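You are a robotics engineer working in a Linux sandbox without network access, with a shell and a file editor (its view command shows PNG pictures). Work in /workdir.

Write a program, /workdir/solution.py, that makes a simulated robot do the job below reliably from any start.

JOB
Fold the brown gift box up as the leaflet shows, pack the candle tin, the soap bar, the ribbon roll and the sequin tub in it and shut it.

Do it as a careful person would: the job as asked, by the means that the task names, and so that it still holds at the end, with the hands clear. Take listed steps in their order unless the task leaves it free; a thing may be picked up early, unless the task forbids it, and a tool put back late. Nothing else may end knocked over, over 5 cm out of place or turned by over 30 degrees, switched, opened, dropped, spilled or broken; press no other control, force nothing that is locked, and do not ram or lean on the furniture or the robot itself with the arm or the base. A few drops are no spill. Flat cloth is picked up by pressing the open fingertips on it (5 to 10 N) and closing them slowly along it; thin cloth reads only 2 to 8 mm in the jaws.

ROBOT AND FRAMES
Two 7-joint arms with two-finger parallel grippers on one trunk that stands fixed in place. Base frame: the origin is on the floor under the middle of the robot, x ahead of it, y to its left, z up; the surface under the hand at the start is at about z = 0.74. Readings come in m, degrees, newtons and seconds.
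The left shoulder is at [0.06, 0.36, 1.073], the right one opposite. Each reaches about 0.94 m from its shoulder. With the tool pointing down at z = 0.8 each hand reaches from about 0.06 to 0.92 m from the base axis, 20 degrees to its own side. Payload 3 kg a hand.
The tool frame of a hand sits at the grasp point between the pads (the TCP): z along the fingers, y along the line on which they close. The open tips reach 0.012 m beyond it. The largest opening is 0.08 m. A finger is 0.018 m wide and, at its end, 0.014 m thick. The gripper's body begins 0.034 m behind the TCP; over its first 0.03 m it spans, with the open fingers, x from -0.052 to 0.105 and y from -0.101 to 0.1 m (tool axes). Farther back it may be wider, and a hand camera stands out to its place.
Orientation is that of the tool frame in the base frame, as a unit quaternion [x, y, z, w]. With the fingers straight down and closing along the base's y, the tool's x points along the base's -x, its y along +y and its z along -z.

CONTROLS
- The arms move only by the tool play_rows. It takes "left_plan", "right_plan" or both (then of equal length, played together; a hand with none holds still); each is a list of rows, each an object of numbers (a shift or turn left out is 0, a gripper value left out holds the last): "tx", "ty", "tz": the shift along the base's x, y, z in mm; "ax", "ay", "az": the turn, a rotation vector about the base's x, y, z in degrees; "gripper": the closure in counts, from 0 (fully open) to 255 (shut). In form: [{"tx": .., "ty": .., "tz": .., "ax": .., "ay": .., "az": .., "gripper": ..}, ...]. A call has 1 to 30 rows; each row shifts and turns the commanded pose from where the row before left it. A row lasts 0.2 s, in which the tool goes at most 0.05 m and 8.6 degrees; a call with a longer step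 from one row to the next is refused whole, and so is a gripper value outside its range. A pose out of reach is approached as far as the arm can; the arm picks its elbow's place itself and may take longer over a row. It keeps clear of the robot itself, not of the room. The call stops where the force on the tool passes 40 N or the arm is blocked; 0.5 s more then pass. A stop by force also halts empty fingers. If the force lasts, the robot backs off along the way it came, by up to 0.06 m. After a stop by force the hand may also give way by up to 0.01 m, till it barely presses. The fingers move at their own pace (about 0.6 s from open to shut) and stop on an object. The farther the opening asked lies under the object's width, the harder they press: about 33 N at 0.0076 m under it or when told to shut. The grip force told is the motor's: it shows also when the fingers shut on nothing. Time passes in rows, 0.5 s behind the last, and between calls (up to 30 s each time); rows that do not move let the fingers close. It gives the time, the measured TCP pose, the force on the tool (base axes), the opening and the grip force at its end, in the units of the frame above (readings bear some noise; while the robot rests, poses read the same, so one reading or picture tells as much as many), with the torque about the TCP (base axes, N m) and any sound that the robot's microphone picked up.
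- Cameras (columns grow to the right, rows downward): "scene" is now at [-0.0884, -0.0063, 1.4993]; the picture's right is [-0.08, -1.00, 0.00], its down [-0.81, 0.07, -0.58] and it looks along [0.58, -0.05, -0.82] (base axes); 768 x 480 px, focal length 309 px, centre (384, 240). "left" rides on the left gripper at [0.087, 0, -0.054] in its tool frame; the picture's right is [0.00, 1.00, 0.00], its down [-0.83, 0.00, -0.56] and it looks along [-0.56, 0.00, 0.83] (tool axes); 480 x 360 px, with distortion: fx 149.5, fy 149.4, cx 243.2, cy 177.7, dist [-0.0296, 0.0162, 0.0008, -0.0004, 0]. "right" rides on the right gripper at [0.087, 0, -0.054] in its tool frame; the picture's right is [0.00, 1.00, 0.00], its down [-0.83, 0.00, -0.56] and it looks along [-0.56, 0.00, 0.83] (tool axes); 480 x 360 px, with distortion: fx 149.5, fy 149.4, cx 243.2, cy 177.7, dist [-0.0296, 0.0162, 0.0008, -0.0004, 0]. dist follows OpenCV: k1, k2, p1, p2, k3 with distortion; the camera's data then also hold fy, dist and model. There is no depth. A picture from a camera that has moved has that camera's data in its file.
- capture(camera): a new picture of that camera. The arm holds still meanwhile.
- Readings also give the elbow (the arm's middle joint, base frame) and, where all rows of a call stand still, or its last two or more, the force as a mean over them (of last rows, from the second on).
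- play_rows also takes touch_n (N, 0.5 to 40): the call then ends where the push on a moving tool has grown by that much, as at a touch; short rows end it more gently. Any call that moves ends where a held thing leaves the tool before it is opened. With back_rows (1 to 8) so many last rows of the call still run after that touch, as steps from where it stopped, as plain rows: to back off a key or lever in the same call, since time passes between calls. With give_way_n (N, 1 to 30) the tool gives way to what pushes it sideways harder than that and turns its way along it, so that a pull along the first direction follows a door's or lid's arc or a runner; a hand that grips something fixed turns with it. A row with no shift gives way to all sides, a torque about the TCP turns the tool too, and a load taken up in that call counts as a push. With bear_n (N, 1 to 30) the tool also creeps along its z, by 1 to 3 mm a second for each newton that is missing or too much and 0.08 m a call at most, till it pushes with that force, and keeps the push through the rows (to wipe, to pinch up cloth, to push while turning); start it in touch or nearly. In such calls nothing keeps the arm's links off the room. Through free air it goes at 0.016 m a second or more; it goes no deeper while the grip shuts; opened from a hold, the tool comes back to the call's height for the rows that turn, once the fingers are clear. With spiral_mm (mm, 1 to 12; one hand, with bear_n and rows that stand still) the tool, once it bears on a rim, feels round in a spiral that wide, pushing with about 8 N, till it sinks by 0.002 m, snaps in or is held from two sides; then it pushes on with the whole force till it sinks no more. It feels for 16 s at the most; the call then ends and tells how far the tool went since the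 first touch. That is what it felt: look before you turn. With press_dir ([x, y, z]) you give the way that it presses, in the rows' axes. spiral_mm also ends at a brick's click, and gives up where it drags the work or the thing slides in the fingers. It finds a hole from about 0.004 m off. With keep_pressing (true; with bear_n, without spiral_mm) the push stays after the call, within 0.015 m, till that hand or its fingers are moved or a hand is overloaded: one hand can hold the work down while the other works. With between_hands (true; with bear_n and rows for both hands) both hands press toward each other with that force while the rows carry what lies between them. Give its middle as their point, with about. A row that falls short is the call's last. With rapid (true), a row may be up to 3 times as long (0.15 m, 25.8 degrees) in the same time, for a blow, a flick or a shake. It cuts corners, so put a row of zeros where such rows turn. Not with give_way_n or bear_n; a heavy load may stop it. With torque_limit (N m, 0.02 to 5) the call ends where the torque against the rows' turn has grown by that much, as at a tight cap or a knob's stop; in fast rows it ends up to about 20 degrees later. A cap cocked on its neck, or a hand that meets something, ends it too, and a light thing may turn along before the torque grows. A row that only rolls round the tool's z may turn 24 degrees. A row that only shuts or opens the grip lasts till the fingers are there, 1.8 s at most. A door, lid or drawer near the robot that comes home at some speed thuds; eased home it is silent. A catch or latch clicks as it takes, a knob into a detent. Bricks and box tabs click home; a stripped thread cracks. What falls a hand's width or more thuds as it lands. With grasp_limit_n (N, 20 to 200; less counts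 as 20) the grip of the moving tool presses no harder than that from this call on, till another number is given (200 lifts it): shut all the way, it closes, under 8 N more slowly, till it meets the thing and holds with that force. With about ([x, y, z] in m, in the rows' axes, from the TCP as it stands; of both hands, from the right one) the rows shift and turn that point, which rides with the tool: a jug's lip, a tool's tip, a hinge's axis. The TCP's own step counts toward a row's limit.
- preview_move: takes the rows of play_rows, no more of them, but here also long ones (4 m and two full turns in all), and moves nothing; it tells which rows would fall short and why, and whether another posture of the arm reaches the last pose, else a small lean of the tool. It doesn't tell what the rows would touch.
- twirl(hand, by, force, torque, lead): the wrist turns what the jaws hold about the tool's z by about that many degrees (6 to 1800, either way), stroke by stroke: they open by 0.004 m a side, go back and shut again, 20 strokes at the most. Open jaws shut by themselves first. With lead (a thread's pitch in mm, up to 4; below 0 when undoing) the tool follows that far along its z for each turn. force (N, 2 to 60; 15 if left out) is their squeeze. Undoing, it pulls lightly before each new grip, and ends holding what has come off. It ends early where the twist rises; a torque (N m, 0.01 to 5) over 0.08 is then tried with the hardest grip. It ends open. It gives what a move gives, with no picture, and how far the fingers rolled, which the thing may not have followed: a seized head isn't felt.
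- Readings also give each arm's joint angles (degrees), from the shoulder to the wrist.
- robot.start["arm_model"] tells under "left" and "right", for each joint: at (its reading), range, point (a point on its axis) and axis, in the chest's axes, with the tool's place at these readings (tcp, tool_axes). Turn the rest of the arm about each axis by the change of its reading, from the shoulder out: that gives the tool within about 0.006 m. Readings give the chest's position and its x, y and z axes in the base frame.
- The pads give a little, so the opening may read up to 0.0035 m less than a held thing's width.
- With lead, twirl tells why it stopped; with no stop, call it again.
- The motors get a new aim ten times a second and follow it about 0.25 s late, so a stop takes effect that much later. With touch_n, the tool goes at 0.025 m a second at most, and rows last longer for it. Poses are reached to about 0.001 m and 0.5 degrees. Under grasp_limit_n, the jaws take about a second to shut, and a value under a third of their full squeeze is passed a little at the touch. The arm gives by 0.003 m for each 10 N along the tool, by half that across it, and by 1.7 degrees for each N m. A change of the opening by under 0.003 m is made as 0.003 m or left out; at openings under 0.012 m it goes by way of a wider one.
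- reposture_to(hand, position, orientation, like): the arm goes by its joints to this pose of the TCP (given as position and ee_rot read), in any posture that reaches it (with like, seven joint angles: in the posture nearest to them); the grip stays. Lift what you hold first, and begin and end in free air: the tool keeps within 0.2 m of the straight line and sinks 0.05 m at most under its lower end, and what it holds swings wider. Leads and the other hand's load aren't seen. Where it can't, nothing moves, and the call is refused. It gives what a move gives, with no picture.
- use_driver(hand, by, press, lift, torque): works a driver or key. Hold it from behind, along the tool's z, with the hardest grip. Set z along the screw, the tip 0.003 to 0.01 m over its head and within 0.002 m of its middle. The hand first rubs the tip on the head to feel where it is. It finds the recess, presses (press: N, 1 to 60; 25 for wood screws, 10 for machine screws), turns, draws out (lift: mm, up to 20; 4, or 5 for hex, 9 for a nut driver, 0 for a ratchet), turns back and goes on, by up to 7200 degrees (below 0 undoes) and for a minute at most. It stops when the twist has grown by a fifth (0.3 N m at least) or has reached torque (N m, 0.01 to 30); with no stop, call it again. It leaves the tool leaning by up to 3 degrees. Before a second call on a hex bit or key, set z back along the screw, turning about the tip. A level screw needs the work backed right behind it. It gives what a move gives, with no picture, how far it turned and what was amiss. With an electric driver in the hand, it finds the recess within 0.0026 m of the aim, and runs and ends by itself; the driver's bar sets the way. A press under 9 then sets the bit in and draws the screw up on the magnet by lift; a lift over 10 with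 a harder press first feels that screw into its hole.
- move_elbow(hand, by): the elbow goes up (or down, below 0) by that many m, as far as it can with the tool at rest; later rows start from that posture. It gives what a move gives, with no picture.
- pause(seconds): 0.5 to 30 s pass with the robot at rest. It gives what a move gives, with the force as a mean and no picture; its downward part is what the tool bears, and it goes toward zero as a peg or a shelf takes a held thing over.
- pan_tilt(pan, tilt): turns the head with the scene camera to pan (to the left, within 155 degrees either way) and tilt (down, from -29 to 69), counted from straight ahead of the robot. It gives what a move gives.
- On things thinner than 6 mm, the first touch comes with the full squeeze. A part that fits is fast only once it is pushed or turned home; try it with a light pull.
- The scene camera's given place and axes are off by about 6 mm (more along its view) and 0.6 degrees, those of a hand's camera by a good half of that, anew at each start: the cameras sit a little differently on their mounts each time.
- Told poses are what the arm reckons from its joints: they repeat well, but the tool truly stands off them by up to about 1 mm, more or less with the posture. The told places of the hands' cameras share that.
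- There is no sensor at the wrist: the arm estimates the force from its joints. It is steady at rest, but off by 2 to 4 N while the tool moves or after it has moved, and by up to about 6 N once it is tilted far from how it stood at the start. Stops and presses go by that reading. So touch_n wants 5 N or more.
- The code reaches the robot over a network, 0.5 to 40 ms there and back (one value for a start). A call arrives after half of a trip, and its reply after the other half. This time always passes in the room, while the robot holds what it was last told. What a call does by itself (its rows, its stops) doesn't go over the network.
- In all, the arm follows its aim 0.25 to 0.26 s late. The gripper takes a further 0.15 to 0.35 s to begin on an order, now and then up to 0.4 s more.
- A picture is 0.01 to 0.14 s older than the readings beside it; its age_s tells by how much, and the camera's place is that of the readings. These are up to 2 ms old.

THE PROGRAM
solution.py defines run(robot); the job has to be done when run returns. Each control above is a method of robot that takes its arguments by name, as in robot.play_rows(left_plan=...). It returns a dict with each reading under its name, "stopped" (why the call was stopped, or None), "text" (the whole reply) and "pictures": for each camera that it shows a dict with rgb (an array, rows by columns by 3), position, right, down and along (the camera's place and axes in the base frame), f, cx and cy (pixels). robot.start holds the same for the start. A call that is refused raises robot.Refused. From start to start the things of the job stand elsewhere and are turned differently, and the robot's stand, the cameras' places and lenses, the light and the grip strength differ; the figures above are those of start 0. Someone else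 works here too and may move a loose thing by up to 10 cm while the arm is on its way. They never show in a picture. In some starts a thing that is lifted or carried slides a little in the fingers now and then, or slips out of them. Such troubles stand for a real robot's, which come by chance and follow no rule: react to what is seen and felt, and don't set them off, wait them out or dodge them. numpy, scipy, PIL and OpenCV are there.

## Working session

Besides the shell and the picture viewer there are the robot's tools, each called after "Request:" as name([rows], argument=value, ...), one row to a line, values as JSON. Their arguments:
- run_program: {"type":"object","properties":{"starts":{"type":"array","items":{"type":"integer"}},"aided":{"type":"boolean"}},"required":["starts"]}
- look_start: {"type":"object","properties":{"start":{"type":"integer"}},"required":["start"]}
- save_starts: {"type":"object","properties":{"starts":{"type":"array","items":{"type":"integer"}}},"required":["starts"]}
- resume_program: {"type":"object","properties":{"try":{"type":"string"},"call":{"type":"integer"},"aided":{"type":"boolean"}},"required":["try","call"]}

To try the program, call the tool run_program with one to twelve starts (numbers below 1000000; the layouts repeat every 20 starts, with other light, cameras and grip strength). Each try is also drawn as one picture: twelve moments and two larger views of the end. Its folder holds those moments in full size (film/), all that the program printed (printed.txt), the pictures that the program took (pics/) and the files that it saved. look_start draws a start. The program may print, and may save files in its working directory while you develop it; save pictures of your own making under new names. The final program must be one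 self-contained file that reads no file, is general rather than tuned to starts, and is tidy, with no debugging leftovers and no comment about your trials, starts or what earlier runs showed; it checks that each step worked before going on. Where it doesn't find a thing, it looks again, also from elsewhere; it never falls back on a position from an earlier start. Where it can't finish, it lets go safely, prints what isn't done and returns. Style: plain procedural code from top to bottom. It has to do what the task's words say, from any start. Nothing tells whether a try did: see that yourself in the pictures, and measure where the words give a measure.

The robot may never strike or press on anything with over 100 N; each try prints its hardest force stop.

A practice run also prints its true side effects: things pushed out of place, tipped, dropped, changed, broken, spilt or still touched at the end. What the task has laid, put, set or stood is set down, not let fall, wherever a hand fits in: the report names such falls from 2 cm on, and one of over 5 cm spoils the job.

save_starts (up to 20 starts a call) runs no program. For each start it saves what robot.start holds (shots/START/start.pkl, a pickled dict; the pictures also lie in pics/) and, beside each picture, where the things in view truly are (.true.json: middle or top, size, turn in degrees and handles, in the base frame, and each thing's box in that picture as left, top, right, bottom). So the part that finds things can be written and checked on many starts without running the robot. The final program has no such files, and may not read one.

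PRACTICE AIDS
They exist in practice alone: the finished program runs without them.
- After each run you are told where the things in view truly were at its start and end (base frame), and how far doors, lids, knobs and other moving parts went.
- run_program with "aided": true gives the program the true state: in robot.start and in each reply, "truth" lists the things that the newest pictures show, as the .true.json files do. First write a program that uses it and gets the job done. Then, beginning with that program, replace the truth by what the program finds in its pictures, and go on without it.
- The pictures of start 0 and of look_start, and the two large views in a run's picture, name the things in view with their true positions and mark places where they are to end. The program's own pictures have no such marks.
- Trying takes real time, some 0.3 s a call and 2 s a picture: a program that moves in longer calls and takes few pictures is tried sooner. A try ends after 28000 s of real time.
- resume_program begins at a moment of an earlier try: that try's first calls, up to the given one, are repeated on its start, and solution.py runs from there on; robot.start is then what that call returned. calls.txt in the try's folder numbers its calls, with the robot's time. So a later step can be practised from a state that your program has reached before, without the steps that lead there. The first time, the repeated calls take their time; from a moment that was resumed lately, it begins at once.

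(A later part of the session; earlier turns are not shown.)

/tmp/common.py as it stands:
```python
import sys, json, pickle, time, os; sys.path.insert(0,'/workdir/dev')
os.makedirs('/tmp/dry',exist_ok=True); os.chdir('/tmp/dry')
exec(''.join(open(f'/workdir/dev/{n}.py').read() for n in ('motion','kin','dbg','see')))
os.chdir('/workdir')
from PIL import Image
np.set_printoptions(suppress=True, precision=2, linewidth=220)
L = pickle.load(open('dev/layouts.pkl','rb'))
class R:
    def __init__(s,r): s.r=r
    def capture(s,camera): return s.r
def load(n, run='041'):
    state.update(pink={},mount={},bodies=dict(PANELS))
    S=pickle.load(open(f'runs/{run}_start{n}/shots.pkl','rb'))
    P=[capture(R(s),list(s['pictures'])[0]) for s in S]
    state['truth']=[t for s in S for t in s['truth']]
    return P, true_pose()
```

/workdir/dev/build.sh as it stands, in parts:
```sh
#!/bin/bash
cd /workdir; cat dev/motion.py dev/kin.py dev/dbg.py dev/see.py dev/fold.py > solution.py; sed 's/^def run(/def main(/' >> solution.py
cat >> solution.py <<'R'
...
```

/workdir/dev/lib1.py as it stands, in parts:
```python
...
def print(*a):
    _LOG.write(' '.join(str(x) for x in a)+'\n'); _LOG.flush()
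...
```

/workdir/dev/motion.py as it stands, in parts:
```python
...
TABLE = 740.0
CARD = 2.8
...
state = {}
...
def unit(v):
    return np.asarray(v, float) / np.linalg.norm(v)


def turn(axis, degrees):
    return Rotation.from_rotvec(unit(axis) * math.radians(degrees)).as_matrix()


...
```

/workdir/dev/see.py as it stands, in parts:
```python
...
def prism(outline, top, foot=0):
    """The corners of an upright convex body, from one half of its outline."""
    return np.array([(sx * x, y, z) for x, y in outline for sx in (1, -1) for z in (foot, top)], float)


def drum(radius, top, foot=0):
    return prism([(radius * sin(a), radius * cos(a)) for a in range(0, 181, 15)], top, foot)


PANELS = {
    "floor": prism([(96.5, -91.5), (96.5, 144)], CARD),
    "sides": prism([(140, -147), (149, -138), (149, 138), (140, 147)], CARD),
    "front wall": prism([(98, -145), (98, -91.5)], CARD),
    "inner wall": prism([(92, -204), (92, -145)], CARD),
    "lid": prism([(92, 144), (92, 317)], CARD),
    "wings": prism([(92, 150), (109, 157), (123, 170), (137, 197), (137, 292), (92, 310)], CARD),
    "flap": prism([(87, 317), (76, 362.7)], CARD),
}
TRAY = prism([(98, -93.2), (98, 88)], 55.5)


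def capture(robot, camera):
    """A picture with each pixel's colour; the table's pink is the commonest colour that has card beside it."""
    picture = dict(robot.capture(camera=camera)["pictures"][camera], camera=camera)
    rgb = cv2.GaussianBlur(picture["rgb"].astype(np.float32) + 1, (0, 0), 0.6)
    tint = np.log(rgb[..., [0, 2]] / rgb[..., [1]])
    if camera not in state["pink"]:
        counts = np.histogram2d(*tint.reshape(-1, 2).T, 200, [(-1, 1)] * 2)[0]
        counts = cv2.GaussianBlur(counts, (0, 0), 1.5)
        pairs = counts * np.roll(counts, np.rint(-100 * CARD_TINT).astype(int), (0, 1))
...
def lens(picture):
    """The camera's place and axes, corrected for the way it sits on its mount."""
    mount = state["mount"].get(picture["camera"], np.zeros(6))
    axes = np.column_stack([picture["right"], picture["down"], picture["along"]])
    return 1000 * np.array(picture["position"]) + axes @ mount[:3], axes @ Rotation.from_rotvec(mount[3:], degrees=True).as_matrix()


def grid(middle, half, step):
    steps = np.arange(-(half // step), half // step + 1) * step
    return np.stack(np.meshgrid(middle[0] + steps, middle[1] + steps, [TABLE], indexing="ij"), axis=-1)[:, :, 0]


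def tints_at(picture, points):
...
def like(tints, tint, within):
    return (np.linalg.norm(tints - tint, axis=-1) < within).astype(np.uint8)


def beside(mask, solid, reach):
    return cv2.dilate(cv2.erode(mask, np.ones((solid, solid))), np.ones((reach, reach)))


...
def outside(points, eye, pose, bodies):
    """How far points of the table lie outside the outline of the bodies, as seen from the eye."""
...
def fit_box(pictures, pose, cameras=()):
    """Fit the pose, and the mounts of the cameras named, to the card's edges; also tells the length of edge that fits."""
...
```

View /tmp/v.png

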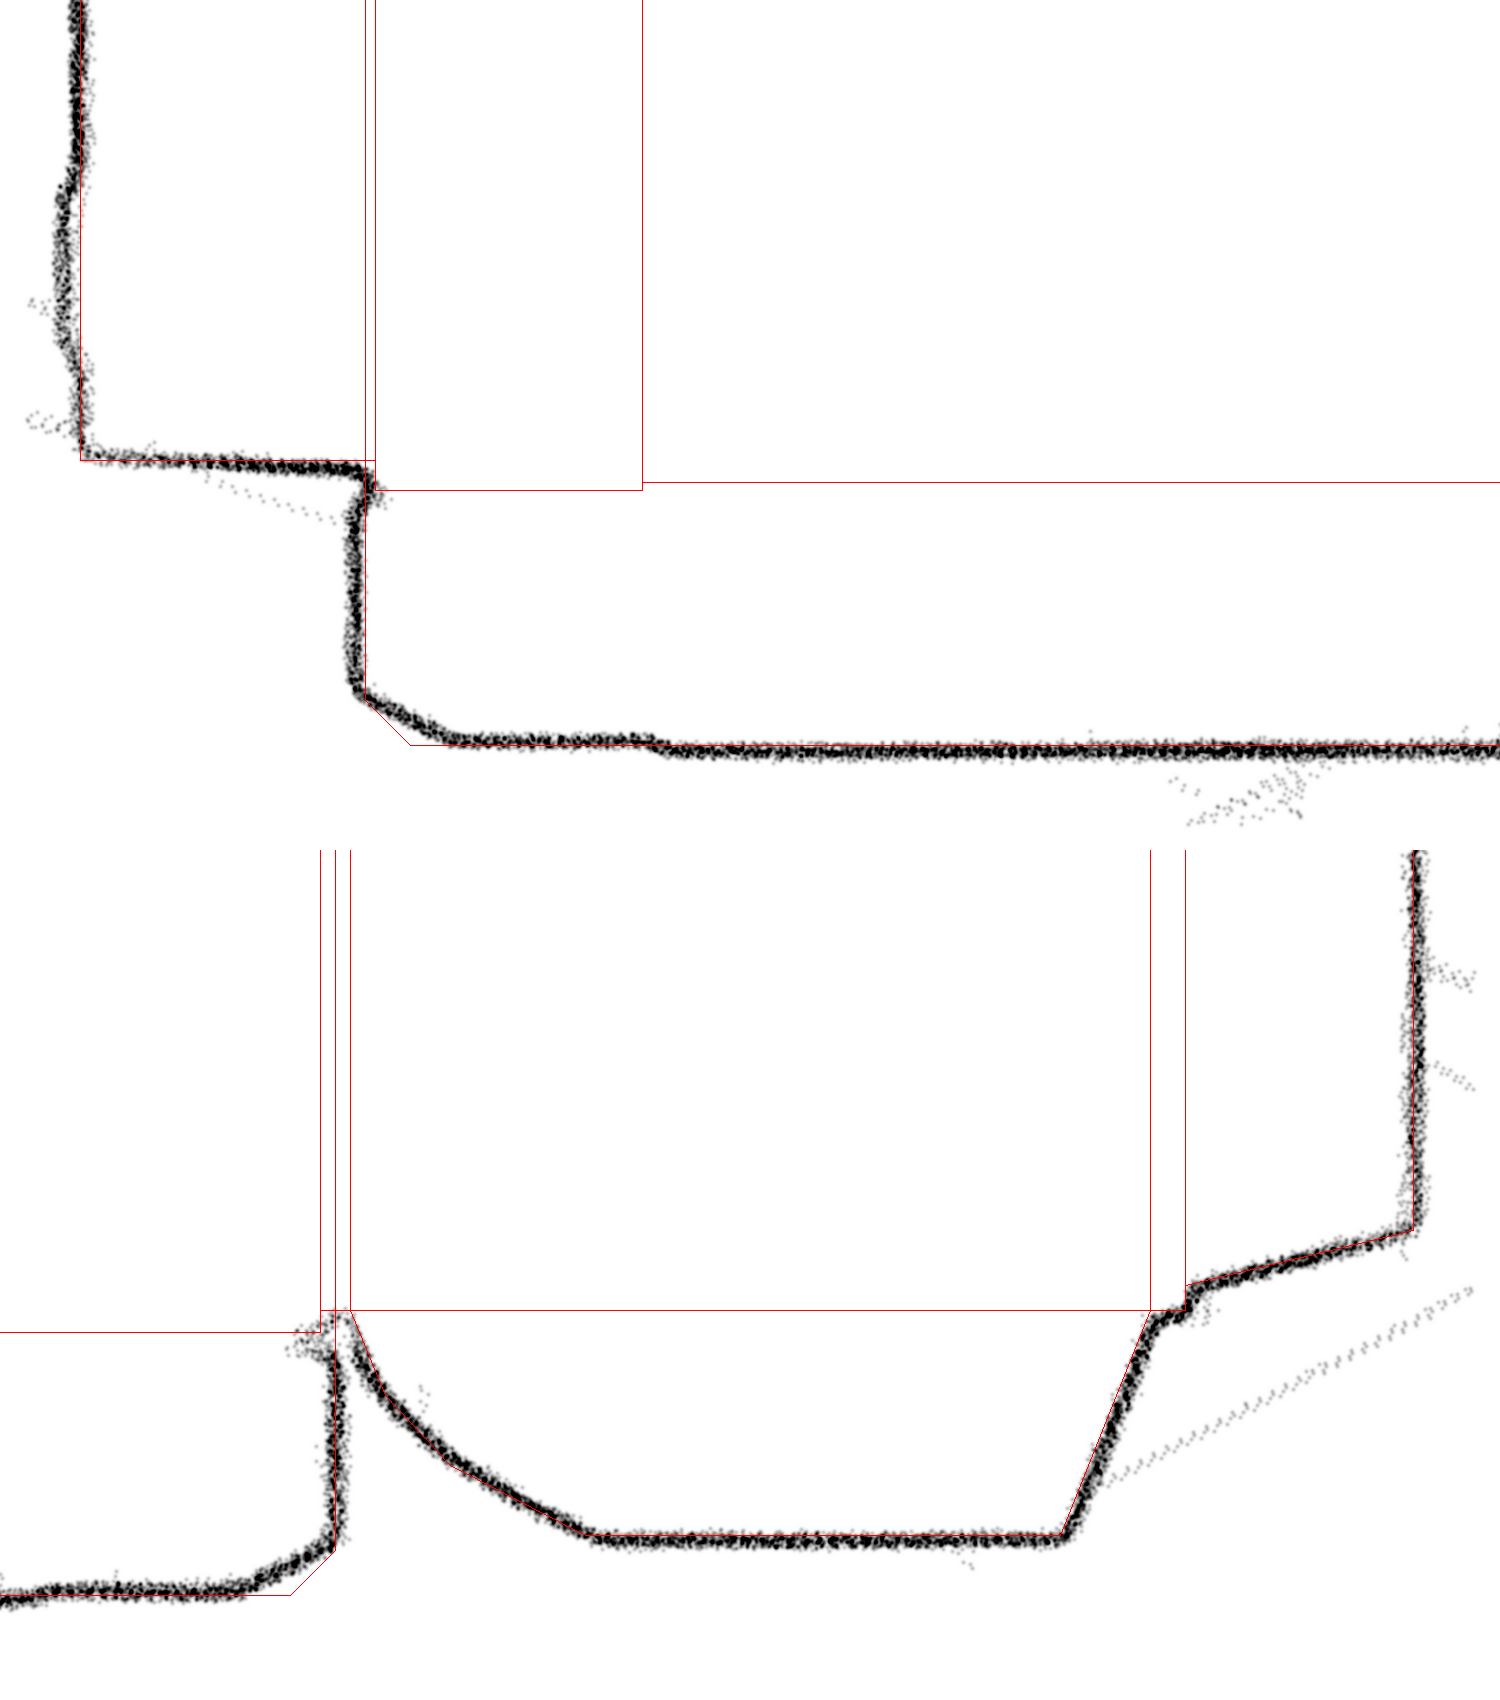

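```bash
cd /workdir; python3 - <<'E'
s=open('dev/see.py').read()
a=s.index('PANELS = {'); b=s.index('def capture')
s=s[:a]+'''PANELS = {
    "floor": prism([(96.5, -91.5), (96.5, 144)], CARD),
    "sides": prism([(139, -149), (148.5, -131), (150, -88), (150, 87), (148.5, 129), (139, 147)], CARD),
    "front wall": prism([(91, -205), (94.5, -145), (94.5, -91.5)], CARD),
    "lid": prism([(93, 144), (93, 317)], CARD),
    "wings": prism([(92, 150), (109, 156), (123, 170), (137.7, 199), (137.7, 293), (92, 311.5)], CARD),
    "flap": prism([(88, 317), (76, 363.2)], CARD),
}
TRAY = prism([(98, -93.2), (98, 87)], 55)

# Tint, how far the tint may be off, the coloured body and the width in the jaws.
ITEMS = {
    "candle tin": ((-0.02, 0.35), 0.18, drum(25.5, 26, 25), 54),
    "soap bar": ((-0.52, -0.24), 0.22, prism([(35, -22), (35, 22)], 24), 44),
    "ribbon roll": ((0.32, 0.10), 0.24, drum(22, 20), 44),
    "sequin tub": ((-0.02, -1.10), 0.55, drum(22, 25), 44),
}


'''+s[b:]
s+='''

def spot_item(picture, name):
    """The pose of the patch of the item's colour that fits its outline best, if one fits."""
    tint, within, body, _ = ITEMS[name]
    eye = lens(picture)[0]
    points = grid(eye, 1.6 * (eye[2] - TABLE), 1)
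    mask = beside(like(tints_at(picture, points), tint, within), 3, 3)
    count, patches = cv2.connectedComponents(cv2.dilate(mask, np.ones((35, 35))))
    found = []
    for patch in range(1, count):
        inside = np.float32(points[(patches == patch) & (mask > 0)][:, :2])
        if not 400 < len(inside) < 12000:
            continue
        corners = cv2.convexHull(inside)[:, 0]
        middle, (length, width), yaw = cv2.minAreaRect(corners)
        fit = least_squares(lambda pose: outside(corners, eye, pose, [body]), [*middle, yaw + 90 * (width > length)], max_nfev=20)
        found.append((np.sqrt(np.mean(fit.fun ** 2)), *fit.x, fit.fun.mean(), min(length, width), len(inside)))
    return sorted(found)


def table_edge(pictures):
    """Where the table begins, straight ahead."""
    points = grid((500, 0), 500, 2)
    pink = np.any([beside(like(tints_at(picture, points), 0, 0.13), 3, 3) for picture in pictures], axis=0)
    return points[np.argmax(pink.sum(axis=1) > 100), 0, 0]
'''
open('dev/see.py','w').write(s)
E
cat > /tmp/t3.py <<'E'
exec(open('/tmp/common.py').read())
for n in (0,2,7,10,14,15):
    P,tp=load(n); H=[p for p in P if p['camera']!='scene']; t=time.time()
    d=lambda p:(p-tp+180)%360-180
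    p,l=fit_box(H,tp+[3,-3,1],('left','right'))
    print(n,d(p),l,'edge',table_edge(H[:2]),table_edge(H[:1]),table_edge(H[1:2]),table_edge(H),table_edge(P[2:3]),L[n]['edge'][0])
    for name in ITEMS:
        T=L[n]['things'][name]; tq=np.array([T['centre'][0]*1000,T['centre'][1]*1000,T['yaw']])
        s=''
        for i,q in enumerate(H):
            for f in spot_item(q,name):
                e=np.array(f[1:4])-tq; e[2]=(e[2]+90)%180-90
                s+=f" |{i} rms {f[0]:.1f} m {f[4]:.1f} w {f[5]:.0f} {np.round(e[:2+(name=='soap bar')],1)}"
        print('   ',name[:6],s)
E
python3 /tmp/t3.py
```

```text
0 [ 0.57  0.23 -0.07] 7353.0 edge 238.0 238.0 238.0 0.0 252.0 256
    candle  |1 rms 5.0 m -5.0 w 44 [0.5 0.3] |3 rms 3.8 m -1.9 w 34 [-2.1 -9. ]
    soap b  |1 rms 3.1 m -1.8 w 53 [ 0.1 -2.5 15.6]
    ribbon  |0 rms 1.5 m 1.4 w 50 [2.1 0.2] |2 rms 0.6 m 0.3 w 34 [ 1.4 -0.4]
    sequin  |0 rms 2.1 m -2.0 w 45 [1.7 2.4] |2 rms 4.1 m -3.4 w 43 [1.2 5.3]
2 [ 0.65  0.29 -0.22] 5799.0 edge 338.0 338.0 340.0 36.0 344.0 350
    candle  |1 rms 5.1 m -4.9 w 44 [ 2.4 -1.2]
    soap b  |1 rms 3.8 m -3.7 w 50 [ 0.9 -2.6  0.8]
    ribbon  |0 rms 1.6 m 1.4 w 51 [1.2 1.5] |2 rms 1.5 m 1.4 w 51 [1.8 4.3]
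    sequin  |0 rms 2.9 m -2.7 w 44 [1.1 2. ] |2 rms 5.0 m -2.4 w 34 [ 3.3 10.5]
7 [ 0.6  -0.44 -0.09] 7119.0 edge 538.0 540.0 540.0 270.0 520.0 526
    candle  |1 rms 4.8 m -4.8 w 44 [-0.1 -1.9] |3 rms 3.8 m -1.1 w 26 [ -2.6 -13.2]
    soap b  |1 rms 3.2 m -2.8 w 55 [-0.3 -2.9  3.7]
    ribbon  |0 rms 1.5 m 1.5 w 52 [1.8 0.4]
    sequin  |0 rms 1.7 m -1.6 w 45 [0.6 0.2] |2 rms 3.4 m -3.3 w 45 [-1.3  2. ]
10 [ 0.92 -1.64  0.32] 7735.5 edge 338.0 338.0 340.0 140.0 340.0 344
    candle  |1 rms 4.8 m -4.6 w 44 [ 3.4 -3.5] |3 rms 5.3 m -5.1 w 47 [ 0.6 -5.7]
    soap b  |0 rms 3.5 m -2.0 w 69 [ 5.9 -3.3 27.6] |1 rms 4.8 m -4.3 w 44 [ 4.9 -0.2 -2.3] |3 rms 2.3 m -0.7 w 59 [ 9.3 -2.1 -8.9] |5 rms 6.2 m -1.5 w 49 [  7.6  -5.6 -10.9]
    ribbon  |0 rms 1.3 m 1.2 w 49 [0.2 1.5]
    sequin  |0 rms 2.2 m -2.1 w 44 [-0.9  1.2] |2 rms 4.6 m -4.4 w 43 [-1.9 -0. ]
14 [-0.8  -0.28  0.07] 6681.0 edge 488.0 648.0 488.0 170.0 480.0 482
    candle  |1 rms 5.1 m -5.0 w 43 [ 1.7 -3.2]
    soap b  |1 rms 3.8 m -3.2 w 58 [-1.2 -4.4 -8.4]
    ribbon  |0 rms 1.5 m 1.4 w 50 [1.4 0.6] |2 rms 2.9 m -1.6 w 46 [2. 0.]
    sequin  |0 rms 3.8 m -3.7 w 42 [1.3 0.5] |2 rms 4.0 m -3.8 w 45 [1.  3.9]
15 [0.07 0.36 0.02] 8259.0 edge 342.0 342.0 346.0 154.0 336.0 340
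    candle  |1 rms 4.9 m -4.7 w 45 [-0.1 -3.6]
    soap b  |1 rms 3.9 m -3.0 w 48 [ 0.2 -4.  -5.9]
    ribbon  |0 rms 1.4 m 1.3 w 50 [0.2 1.1] |2 rms 4.4 m -1.8 w 49 [-0.5  0.6]
    sequin  |0 rms 3.3 m -3.1 w 45 [2.5 1.6] |2 rms 4.0 m -3.5 w 46 [1.8 7.6]
```

```bash
cd /workdir; cat > /tmp/t4.py <<'E'
exec(open('/tmp/common.py').read())
rows=[]
for n in (0,7,14):
    P,tp=load(n); H=[p for p in P if p['camera']!='scene']
    p,l=fit_box(H,tp,('left','right'))
    r=[]
    for name in ITEMS:
        T=L[n]['things'][name]; tq=np.array([T['centre'][0]*1000,T['centre'][1]*1000,T['yaw']])
        q=H[int(tq[1]<0)]; pts=grid(tq,55,0.6); t=tints_at(q,pts); rgb=tints_at(dict(q,tint=q['rgb']),pts)
        o=abs(outside(pts,lens(q)[0],tq,[ITEMS[name][2]]))<0.4
        a=rgb.copy(); a[o]=0
        b=np.uint8(np.clip(np.dstack([128+200*t[...,0],128+0*t[...,0],128+150*t[...,1]]),0,255)); m=like(t,*ITEMS[name][:2]); b[cv2.morphologyEx(m,cv2.MORPH_GRADIENT,np.ones((2,2)))>0]=255; b[o]=0
        r+=[a,b]
    rows.append(np.hstack(r))
Image.fromarray(np.vstack(rows)).save('/tmp/v.png')
E
python3 /tmp/t4.py
```

```text
(no output)
```

View /tmp/v.png

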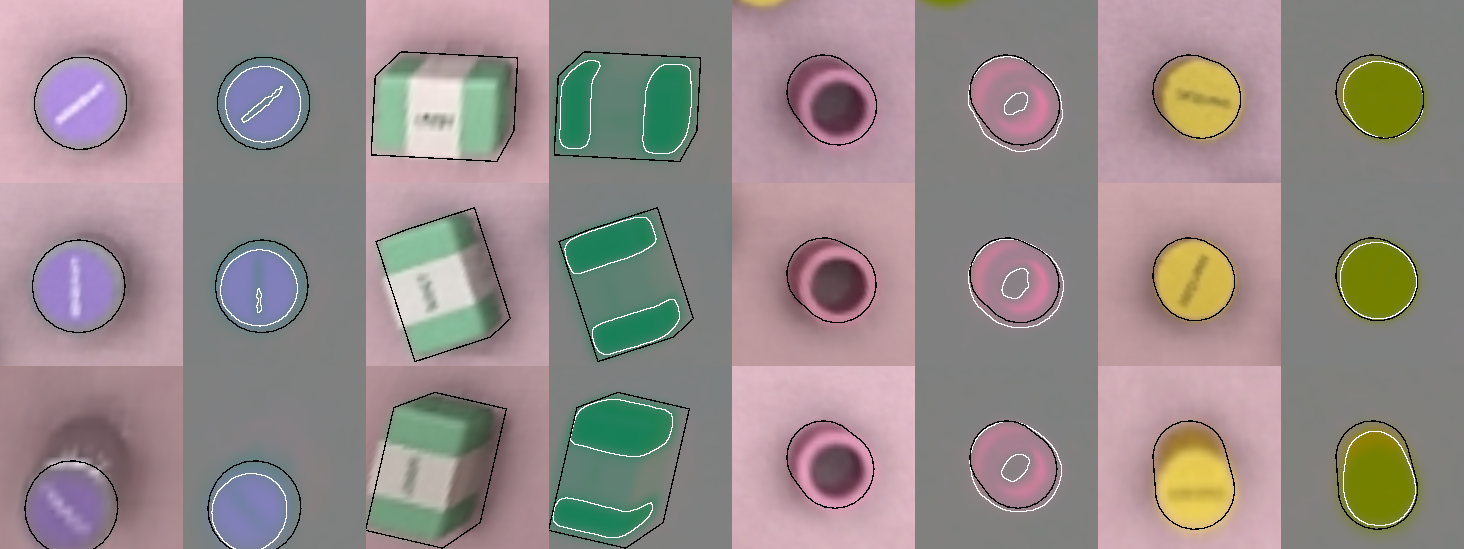

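```bash
cd /workdir; cat > /tmp/t5.py <<'E'
exec(open('/tmp/common.py').read())
acc={k:[] for k in ITEMS}
for n in range(20):
    state.update(pink={},mount={},bodies=dict(PANELS)); r=R(pickle.load(open(f'shots/{n}/start.pkl','rb')))
    for c in ('left','right'):
        q=capture(r,c)
        for name in ITEMS:
            T=L[n]['things'][name]; tq=np.array([T['centre'][0]*1000,T['centre'][1]*1000,T['yaw']])
            if np.linalg.norm(tq[:2]-lens(q)[0][:2])>280: continue
            t=tints_at(q,grid(tq,55,1)).reshape(-1,2); d=np.nan_to_num(t@unit(ITEMS[name][0])); k=np.argsort(-d)[100:700]
            acc[name].append(np.median(t[k],0))
for k,v in acc.items(): print(k,len(v),np.nanpercentile(v,[0,10,50,90,100],axis=0).T.tolist().__repr__()[:0], *np.nanpercentile(v,[0,10,50,90,100],axis=0).T)
E
python3 /tmp/t5.py
```

```text
candle tin 16  [-0.03 -0.03 -0.    0.    0.01] [0.   0.14 0.37 0.38 0.38]
soap bar 17  [-0.52 -0.5  -0.5  -0.49 -0.48] [-0.27 -0.27 -0.26 -0.25 -0.24]
ribbon roll 16  [0.02 0.21 0.33 0.36 0.38] [0.01 0.12 0.16 0.17 0.17]
sequin tub 13  [-0.07 -0.07 -0.06 -0.05 -0.05] [-0.95 -0.95 -0.91 -0.82 -0.76]
```

```bash
cd /workdir; python3 - <<'E'
s=open('dev/see.py').read()
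a=s.index('ITEMS = {'); b=s.index('def capture')
s=s[:a]+'''ITEMS = {
    "candle tin": ((0.02, 0.40), 0.17, drum(21.5, 26, 25), 54),
    "soap bar": ((-0.50, -0.26), 0.20, prism([(34, -21), (34, 21)], 24), 44),
    "ribbon roll": ((0.35, 0.16), 0.24, drum(22, 20), 44),
    "sequin tub": ((-0.06, -0.91), 0.40, drum(21, 25), 44),
}


'''+s[b:]
a=s.index('def spot_item'); b=s.index('def table_edge')
s=s[:a]+'''def spot_item(picture, name):
    """Misfit and pose for each patch of the item's colour."""
    tint, within, body, _ = ITEMS[name]
    eye = lens(picture)[0]
    points = grid(eye, 1.6 * (eye[2] - TABLE), 1)
    mask = beside(like(tints_at(picture, points), tint, within), 3, 3)
    count, patches = cv2.connectedComponents(cv2.dilate(mask, np.ones((45, 45))))
    found = []
    for patch in range(1, count):
        inside = np.float32(points[(patches == patch) & (mask > 0)][:, :2])
        if not 600 < len(inside) < 12000:
            continue
        corners = cv2.convexHull(inside)[:, 0]
        rim = np.vstack([np.linspace(a, b, round(math.dist(a, b)), endpoint=False) for a, b in zip(corners, np.roll(corners, 1, 0))])
        middle, (length, width), yaw = cv2.minAreaRect(corners)
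        fit = least_squares(lambda v: outside(rim, eye, v, [body]) - v[3], [*middle, yaw + 90 * (width > length), 0], max_nfev=20)
        found.append((fit.fun.std(), *fit.x, min(length, width), len(inside)))
    return sorted(found)


'''+s[b:]
open('dev/see.py','w').write(s)
E
python3 /tmp/t3.py
```

```text
0 [ 0.57  0.23 -0.07] 7353.0 edge 238.0 238.0 238.0 0.0 252.0 256
    candle  |1 rms 0.2 m -2.1 w 42 [ 0.2 -0.6] |3 rms 2.8 m -5.9 w 31 [1.5 1.1]
    soap b  |1 rms 0.6 m -3.7 w 53 [-0.  -1.4  0.7]
    ribbon  |0 rms 0.4 m -0.4 w 47 [ 1.3 -0.3] |2 rms 5.9 m -6.4 w 32 [ 0.6 -5.7]
    sequin  |0 rms 0.6 m -0.8 w 45 [1.5 1.9] |2 rms 2.9 m -4.0 w 44 [-0.8 -1.6]
2 [ 0.65  0.29 -0.22] 5799.0 edge 338.0 338.0 340.0 36.0 344.0 350
    candle  |1 rms 0.6 m -3.8 w 37 [ 3.6 -2.6]
    soap b  |1 rms 0.4 m -2.9 w 50 [ 1.1 -1.7  0. ]
    ribbon  |0 rms 0.6 m -0.6 w 47 [0.4 1.8] |2 rms 0.7 m -0.5 w 48 [1.1 3.2]
    sequin  |0 rms 1.0 m -1.4 w 48 [1.3 2.5] |2 rms 3.1 m -6.7 w 35 [ 1.6 -3.1]
7 [ 0.6  -0.44 -0.09] 7119.0 edge 538.0 540.0 540.0 270.0 520.0 526
    candle  |1 rms 0.4 m -2.1 w 41 [ 0.5 -1.7]
    soap b  |1 rms 1.2 m -2.3 w 54 [ 0.3 -2.7 -1.3]
    ribbon  |0 rms 0.5 m -0.0 w 47 [1.4 0.2]
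    sequin  |0 rms 0.6 m -0.5 w 45 [0.5 0.6] |2 rms 0.7 m -1.9 w 45 [-0.8  1.7]
10 [ 0.92 -1.64  0.32] 7735.5 edge 338.0 338.0 340.0 140.0 340.0 344
    candle  |1 rms 0.3 m -2.2 w 41 [ 1.9 -2.4] |3 rms 0.6 m -2.7 w 43 [ 1.9 -4.9]
    soap b  |0 rms 2.4 m -7.0 w 68 [ 4.  -2.6 -3. ] |1 rms 1.5 m -2.7 w 43 [ 2.7  0.6 -0.5] |3 rms 4.5 m -9.5 w 59 [-7.3  0.6 17.7] |5 rms 3.7 m -4.5 w 49 [-0.5  2.   8.9]
    ribbon  |0 rms 0.5 m -0.6 w 46 [-0.6  1.1]
    sequin  |0 rms 0.7 m -0.8 w 45 [-0.7  1.2] |2 rms 1.1 m -2.9 w 44 [-2.7  1.3]
14 [-0.8  -0.28  0.07] 6681.0 edge 488.0 648.0 488.0 170.0 480.0 482
    candle  |1 rms 0.5 m -3.3 w 39 [ 1.8 -2.8]
    soap b  |1 rms 0.6 m -3.4 w 57 [-1.2 -3.8  0.3]
    ribbon  |0 rms 0.6 m -0.4 w 46 [0.7 0.3] |2 rms 2.9 m -4.6 w 44 [ 1.9 -4.6]
    sequin  |0 rms 1.0 m -2.3 w 44 [2.1 1.1] |2 rms 1.2 m -2.4 w 46 [1.5 3.3]
15 [0.07 0.36 0.02] 8259.0 edge 342.0 342.0 346.0 154.0 336.0 340
    candle  |1 rms 0.4 m -2.2 w 41 [-0.6 -2.2]
    soap b  |1 rms 0.8 m -2.9 w 48 [-1.8 -2.4  0.2]
    ribbon  |0 rms 0.4 m -0.2 w 47 [0.  0.9] |2 rms 4.7 m -6.1 w 46 [-3.3 -8.1]
    sequin  |0 rms 0.9 m -1.8 w 45 [2.8 1.9] |2 rms 2.0 m -3.0 w 47 [1.1 3.3]
```

```bash
cd /workdir; cat > /tmp/t6.py <<'E'
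exec(open('/tmp/common.py').read())
tiles=[]
for n in (1,4,6,10,11,12,13,14,16,17,18,19):
    state.update(pink={},mount={},bodies=dict(PANELS)); r=R(pickle.load(open(f'shots/{n}/start.pkl','rb')))
    e=max(240,L[n]['edge'][0]); pts=grid((e+330,0),720,3)[110:370]
    P=[capture(r,c) for c in ('scene','left','right')]
    img=np.uint8(np.dstack([beside(like(tints_at(q,pts),0,0.11),3,3) for q in P])*160+60).copy()
    px=lambda p:np.int32((np.array(p)[...,:2]-pts[0,0,:2])/3)[...,::-1]
    for name in ITEMS:
        T=L[n]['things'][name]; c=np.array(T['centre'])*1000; cv2.circle(img,tuple(map(int,px(c))),8,(255,0,0),1)
        if name=='soap bar':
            cv2.polylines(img,[px(c+np.array([(25,102,0),(25,-102,0),(-25,-102,0),(-25,102,0)])@turn(Z,T['yaw']).T).copy()],True,(255,0,0),1)
    img=img[::-1,::-1].copy(); cv2.putText(img,str(n),(5,20),0,0.7,(255,255,0),2); tiles.append(img)
Image.fromarray(np.vstack([np.hstack(tiles[i:i+3]) for i in range(0,12,3)])).save('/tmp/v.png')
E
python3 /tmp/t6.py
```

```text
(no output)
```

View /tmp/v.png

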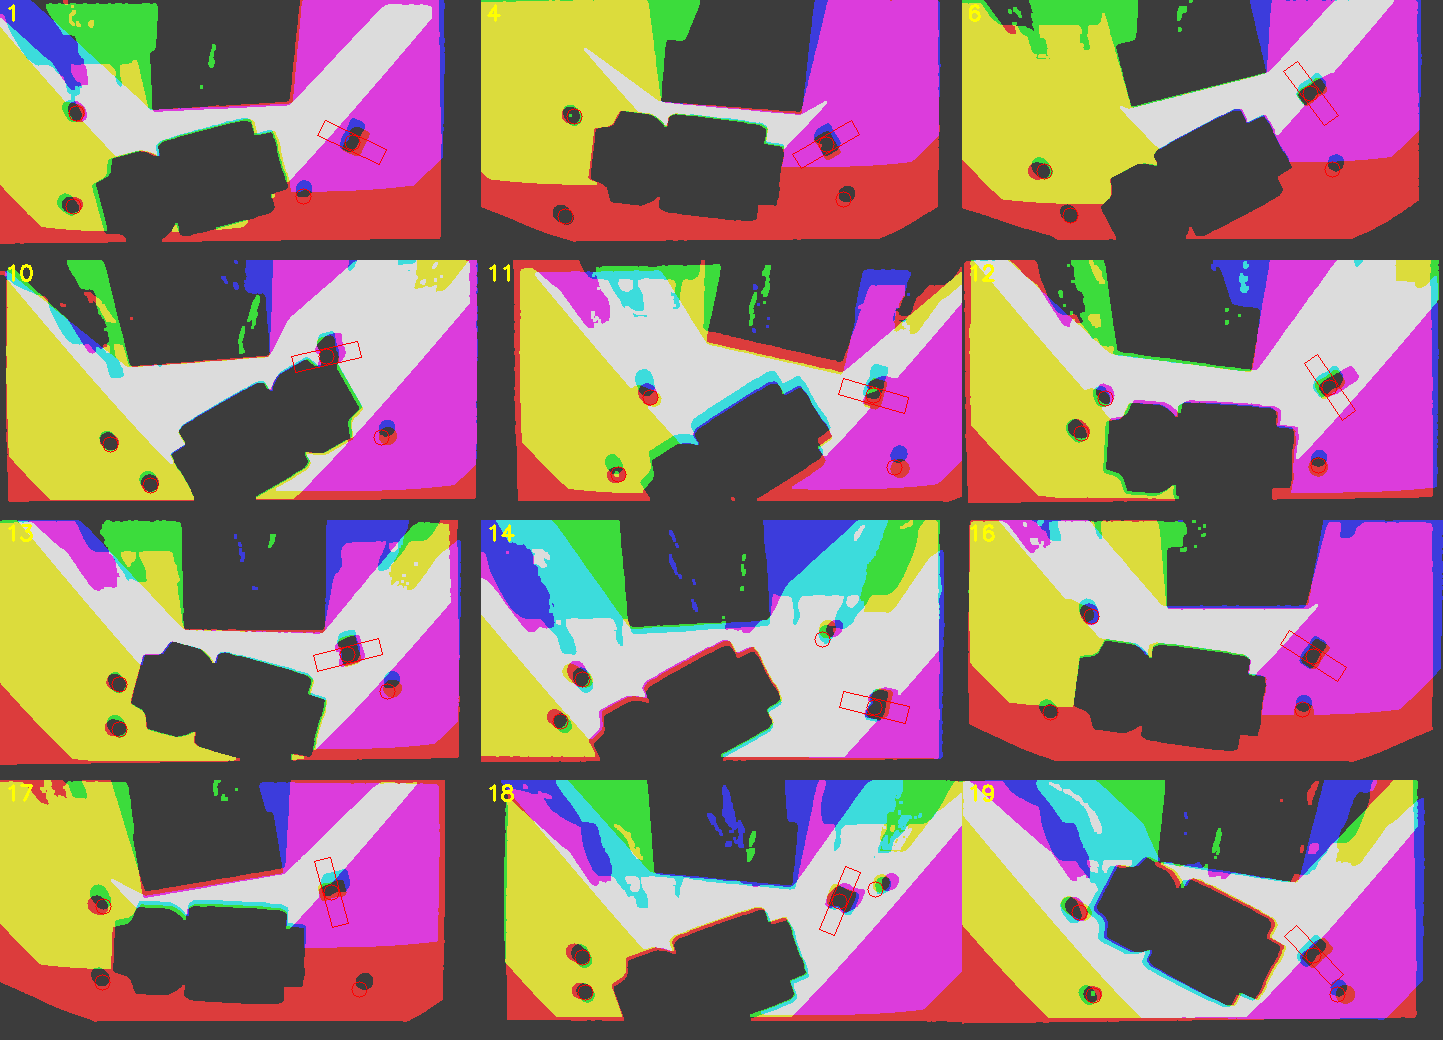

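```bash
cd /workdir; cat runs/*/log.txt | grep '!!' | sed -E 's/[0-9]+(\.[0-9]+)?/N/g' | sort | uniq -c | sort -rn | cut -c1-330; grep -h -A32 "^time" runs/027_start8/log.txt | tail -8 | cut -c1-600; sed -E 's/ (Ls|Rs|in|top|fw|Lfe|Rfe)=(89|90)//g; s/ \| box.*\] -?[0-9]+ [0-9]+//' runs/040_start8/log.txt | sed -n '10,60p' | cut -c1-170
```

```text
     35   !! ['stops so far: N, the hardest at N N']
     14   !! ['stopped in row N (left hand): the force on the tool passed its limit at N N (the readings are from after the stop); the commanded pose is now the measured one']
      7   !! ['right hand out of reach, approached as far as the arm can: row N (row N: the arm would meet the other arm; short by N m and N degrees)']
      6   !! ['right hand out of reach, approached as far as the arm can: row N']
      6   !! ['left hand out of reach, approached as far as the arm can: row N']
      3   !! ['stops so far: N, the hardest at N N', 'stopped in row N (left hand): the force on the tool passed its limit at N N (the readings are from after the stop) (hand on the other arm); the commanded pose is now the measured one']
      3   !! ['stopped in row N (right hand): the force on the tool passed its limit at N N (the readings are from after the stop); the commanded pose is now the measured one']
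      2   !! ['stops so far: N, the hardest at N N', 'stopped in row N (left hand): the force on the tool passed its limit at N N (the readings are from after the stop); the commanded pose is now the measured one']
      1   !! ['stops so far: N, the hardest at N N', 'stopped in row N (right hand): the force on the tool passed its limit at N N (the readings are from after the stop); the commanded pose is now the measured one']
      1   !! ['stopped in row N (right hand): the held thing left the tool; the commanded pose is now the measured one']
      1   !! ['stopped in row N (left hand): the force on the tool passed its limit at N N (the readings are from after the stop) (hand on the other arm); the commanded pose is now the measured one']
      1   !! ['heard: click, click']
right_joint angles: [-2.8, 21.8, 23.5, 134.9, -19.7, 26.3, 38.5]
right_elbow: [0.2491, -0.3361, 1.338]
right joints allow a turn about the tool's z of: [110.0, -280.0]
chest position: [0.0002, 0.0001, 1.0732]
chest axes: [[1.0, 0.0, 0.0], [0.0, 1.0, 0.0], [0.0, 0.0, 1.0]]
head pan, tilt: [-4.0, 48.8]
stops so far: 3, the hardest at 53 N ['stopped', 'text', 'time', 'left_position', 'left_ee_rot', 'left_force', 'left_mean force', 'left_torque', 'left_gripper_width', 'left_grasp_force', 'left_joint angles', 'left_elbow', 'right_position', 'right_ee_rot', 'right_force', 'right_mean force', 'right_torque', 'right_gripper_width', 'right_grasp_force', 'right_joint angles', 'right_elbow', "right joints allow a turn about the tool's z of", 'chest position', 'chest axes', 'head pan, tilt', 'stops so far', 'truth', 'pictures']
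end t=189.0 Lbe=-2 Ls=89 Rs=89 fw=90 in=90 top=90 | box [0.2 0.1 2. ] -1 0
done t=312.2 l [ 67.3 340.6  87.3] F[-2.8  1.4  0. ] w=0.0 Lbe=87 Lw=89 Rbe=91 Rw=89 flap=76 CLR 24 8.10 8.18
hold t=320.6 r [ -0.6 -97.5  69.3] F[ 1.7  1.3 22. ] w=69.8 Lbe=87 Lw=89 Rbe=91 Rw=89 flap=76
at wing t=322.6 l [-89.9 274.   35.3] F[-1.2  2.2  0.6] w=30.1 Lbe=87 Lw=89 Rbe=91 Rw=89 flap=76
pinched t=324.5 l [-90.5 274.1  35.8] F[-3.6  3.7 -0.1] w=2.9 Lbe=87 Lw=90 Rbe=91 Rw=89 flap=76
raise t=329.2 l [-90.3 144.9 177.3] F[-3.6  4.3 -0.9] w=2.9 Lbe=87 Lw=91 Rbe=91 Rw=89 bw=56 flap=76 lid=8
back t=331.0 l [-89.6 241.4 109.8] F[1.  1.2 1.7] w=2.9 Lbe=87 Lw=90 Rbe=91 Rw=89 bw=22 flap=76 lid=5
open t=332.1 l [-90.  241.6 109.5] F[0.9 1.8 0.6] w=29.8 Lbe=87 Lw=89 Rbe=91 Rw=89 bw=17 flap=76
off t=333.2 l [-90.7 241.5 169. ] F[-0.2  0.6 -1.3] w=29.8 Lbe=87 Lw=89 Rbe=91 Rw=89 bw=17 flap=76
behind t=340.6 l [  1.2 370.   20.5] F[-1.1  0.2  0.2] w=0.0 Lbe=87 Lw=89 Rbe=91 Rw=89 bw=17 flap=76
push t=343.1 l [  1.7 310.8  79.9] F[-2.1  0.1  0.1] w=0.0 Lbe=87 Lw=89 Rbe=91 Rw=89 bw=22 flap=76
push t=345.1 l [  1.8 238.9 170.9] F[-1.1  2.1  1.4] w=0.0 Lbe=87 Lw=89 Rbe=91 Rw=89 bw=47 flap=76 lid=6
push t=347.1 l [  1.3 170.8 203.1] F[-0.2  3.3 -0.5] w=0.0 Lbe=88 Lw=89 Rbe=91 Rw=89 bw=64 flap=76 lid=9
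push t=350.7 l [  1.4  69.2 190.4] F[-2.1  1.7  0.6] w=0.0 Lbe=90 Lw=89 Rbe=91 Rw=89 bw=90 flap=76 lid=16
dwell t=353.2 l [  1.8  69.5 190.6] F[-1.7  1.5  0.9] w=0.0 Lbe=90 Lw=89 Rbe=91 Rw=89 bw=90 flap=76 lid=16
back t=359.8 l [  0.9 319.2  50.7] F[-0.   0.3  1.4] w=0.0 Lbe=87 Lw=89 Rbe=91 Rw=89 bw=37 flap=76 lid=3
push t=362.0 l [  1.5 238.8 170.6] F[-1.3  0.9 -0.4] w=0.0 Lbe=87 Lw=89 Rbe=91 Rw=89 bw=49 flap=76 lid=4
push t=363.9 l [  1.3 171.1 202.8] F[-0.9  3.5  0.8] w=0.0 Lbe=88 Lw=89 Rbe=91 Rw=89 bw=67 flap=76 lid=6
push t=368.2 l [  0.8  69.1 190.4] F[0.7 2.8 1.6] w=0.0 Lbe=90 Lw=89 Rbe=91 Rw=89 bw=90 flap=76 lid=17
push t=370.2 l [  0.7  72.9 106.4] F[-1.8  0.7  2. ] w=80.0 Lbe=90 Lw=89 Rbe=91 Rw=89 bw=90 flap=76 lid=44
push t=372.1 l [ 0.3 86.2 70.9] F[-2.6  1.5  2.8] w=80.0 Lbe=90 Lw=89 Rbe=91 Rw=89 bw=90 flap=76 lid=57
push t=374.1 l [ 0.7 80.8 64. ] F[-0.6  2.3  3.3] w=80.0 Lbe=90 Lw=89 Rbe=91 Rw=89 bw=90 flap=76 lid=63
straddle t=375.0 l [ 0.4 72.1 68.1] F[-4.   1.6  1.3] w=80.0 Lbe=90 Lw=89 Rbe=91 Rw=89 bw=90 flap=76 lid=64
helper off t=377.6 l [ 1.1 72.1 67.8] F[-3.4  0.6  1.7] w=80.0 Lbe=90 Lw=89 bw=90 flap=76 lid=64
ready t=378.5 l [ 1.3 67.3 66. ] F[-1.7  1.2  1.3] w=80.0 Lbe=90 Lw=89 bw=90 flap=76 lid=70
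tuck t=379.8 r [   1.7 -119.3   85.8] F[ 0.5  0.8 -1.6] w=69.8 Lbe=90 Lw=89 bw=90 flap=76 lid=70
tuck t=381.0 r [   1.1 -106.4   76.1] F[ 0.7 -0.1 -2.4] w=69.8 Lbe=90 Lw=89 bw=90 flap=89 lid=71
tuck t=382.1 r [  1.9 -94.4  73.6] F[ 0.8 -0.8 -2.5] w=69.8 Lbe=90 Lw=89 bw=90 flap=104 lid=72
lay 74 t=382.8 l [ 0.9 65.5 65.4] F[-0.1  2.9  1.8] w=80.0 Lbe=90 Lw=89 Rw=89 bw=90 flap=105 lid=74
lay 76 t=383.6 l [ 1.1 64.5 65.5] F[-2.   2.6  1.2] w=80.0 Lbe=90 Lw=89 Rw=89 bw=89 flap=104 lid=76
lay 78 t=384.3 l [ 0.9 64.  63.8] F[-3.6  3.1  2.2] w=80.0 Lbe=90 Lw=89 Rw=89 bw=88 flap=102 lid=80
tucked t=385.8 r [   0.9 -117.7   74.9] F[ 1.4 -0.1 -2.7] w=69.8 Lbe=90 Lw=89 Rw=89 bw=88 flap=94 lid=80
lay 82 t=386.6 l [ 0.9 61.7 61.6] F[-1.7  1.8  2.5] w=80.0 Lbe=90 Lw=89 Rw=89 bw=89 flap=93 lid=84
lay 86 t=387.3 l [ 0.7 59.2 60.5] F[-0.5  0.8  2.7] w=80.0 Lbe=90 Lw=89 Rw=89 bw=90 flap=93 lid=86
lay 90 t=388.0 l [ 0.9 57.6 57.5] F[-0.2  1.  -0.6] w=80.0 Lbe=90 Lw=89 Rw=89 bw=90 flap=90 lid=90
lay 92 t=388.8 l [ 0.9 56.4 57.2] F[-1.2  0.5  2.2] w=80.0 Lbe=90 Lw=89 Rw=89 bw=90 flap=88 lid=92
lay 94 t=389.5 l [ 1.  56.1 57.9] F[-2.4  4.1  6.8] w=80.0 Lbe=90 Lw=89 Rw=89 bw=90 flap=88 lid=92
dwell t=393.0 l [ 1.1 56.1 57.9] F[-2.1  3.8  6.2] w=80.0 Lbe=90 Lw=89 Rw=89 bw=90 flap=88 lid=92
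up 88 t=394.0 l [ 0.6 63.  58.6] F[-0.7  2.   1.7] w=80.0 Lbe=90 Lw=89 Rw=89 bw=90 flap=88 lid=92
up 80 t=394.9 l [ 0.6 67.4 61.3] F[-1.8  0.1  1.1] w=80.0 Lbe=90 Lw=89 Rw=89 bw=90 flap=88 lid=92
wait t=406.6 Lbe=90 Lw=89 Rw=89 bw=90 flap=88 lid=92
{'top': 90.0, 'fw': 89.5, 'in': 89.3, 'flap': 88.0, 'Lfe': 89.6, 'lid': 92.2, 'bw': 90.0, 'Rw': 89.3, 'Lbe': 89.6, 'Lw': 88.9, 'Rs': 89.5, 'Ls': 89.5}
wait t=417.1 Lbe=90 Lw=89 Rw=89 bw=90 flap=88 lid=92
{'top': 90.0, 'fw': 89.5, 'in': 89.3, 'flap': 88.0, 'Lfe': 89.6, 'lid': 92.2, 'bw': 90.0, 'Rw': 89.3, 'Lbe': 89.6, 'Lw': 88.9, 'Rs': 89.5, 'Ls': 89.5}
wait t=427.6 Lbe=90 Lw=89 Rw=89 bw=90 flap=88 lid=92
{'top': 90.0, 'fw': 89.5, 'in': 89.3, 'flap': 88.0, 'Lfe': 89.6, 'lid': 92.2, 'bw': 90.0, 'Rw': 89.3, 'Lbe': 89.6, 'Lw': 88.9, 'Rs': 89.5, 'Ls': 89.5}
end t=427.6 Lbe=90 Lw=89 Rw=89 bw=90 flap=88 lid=92
```

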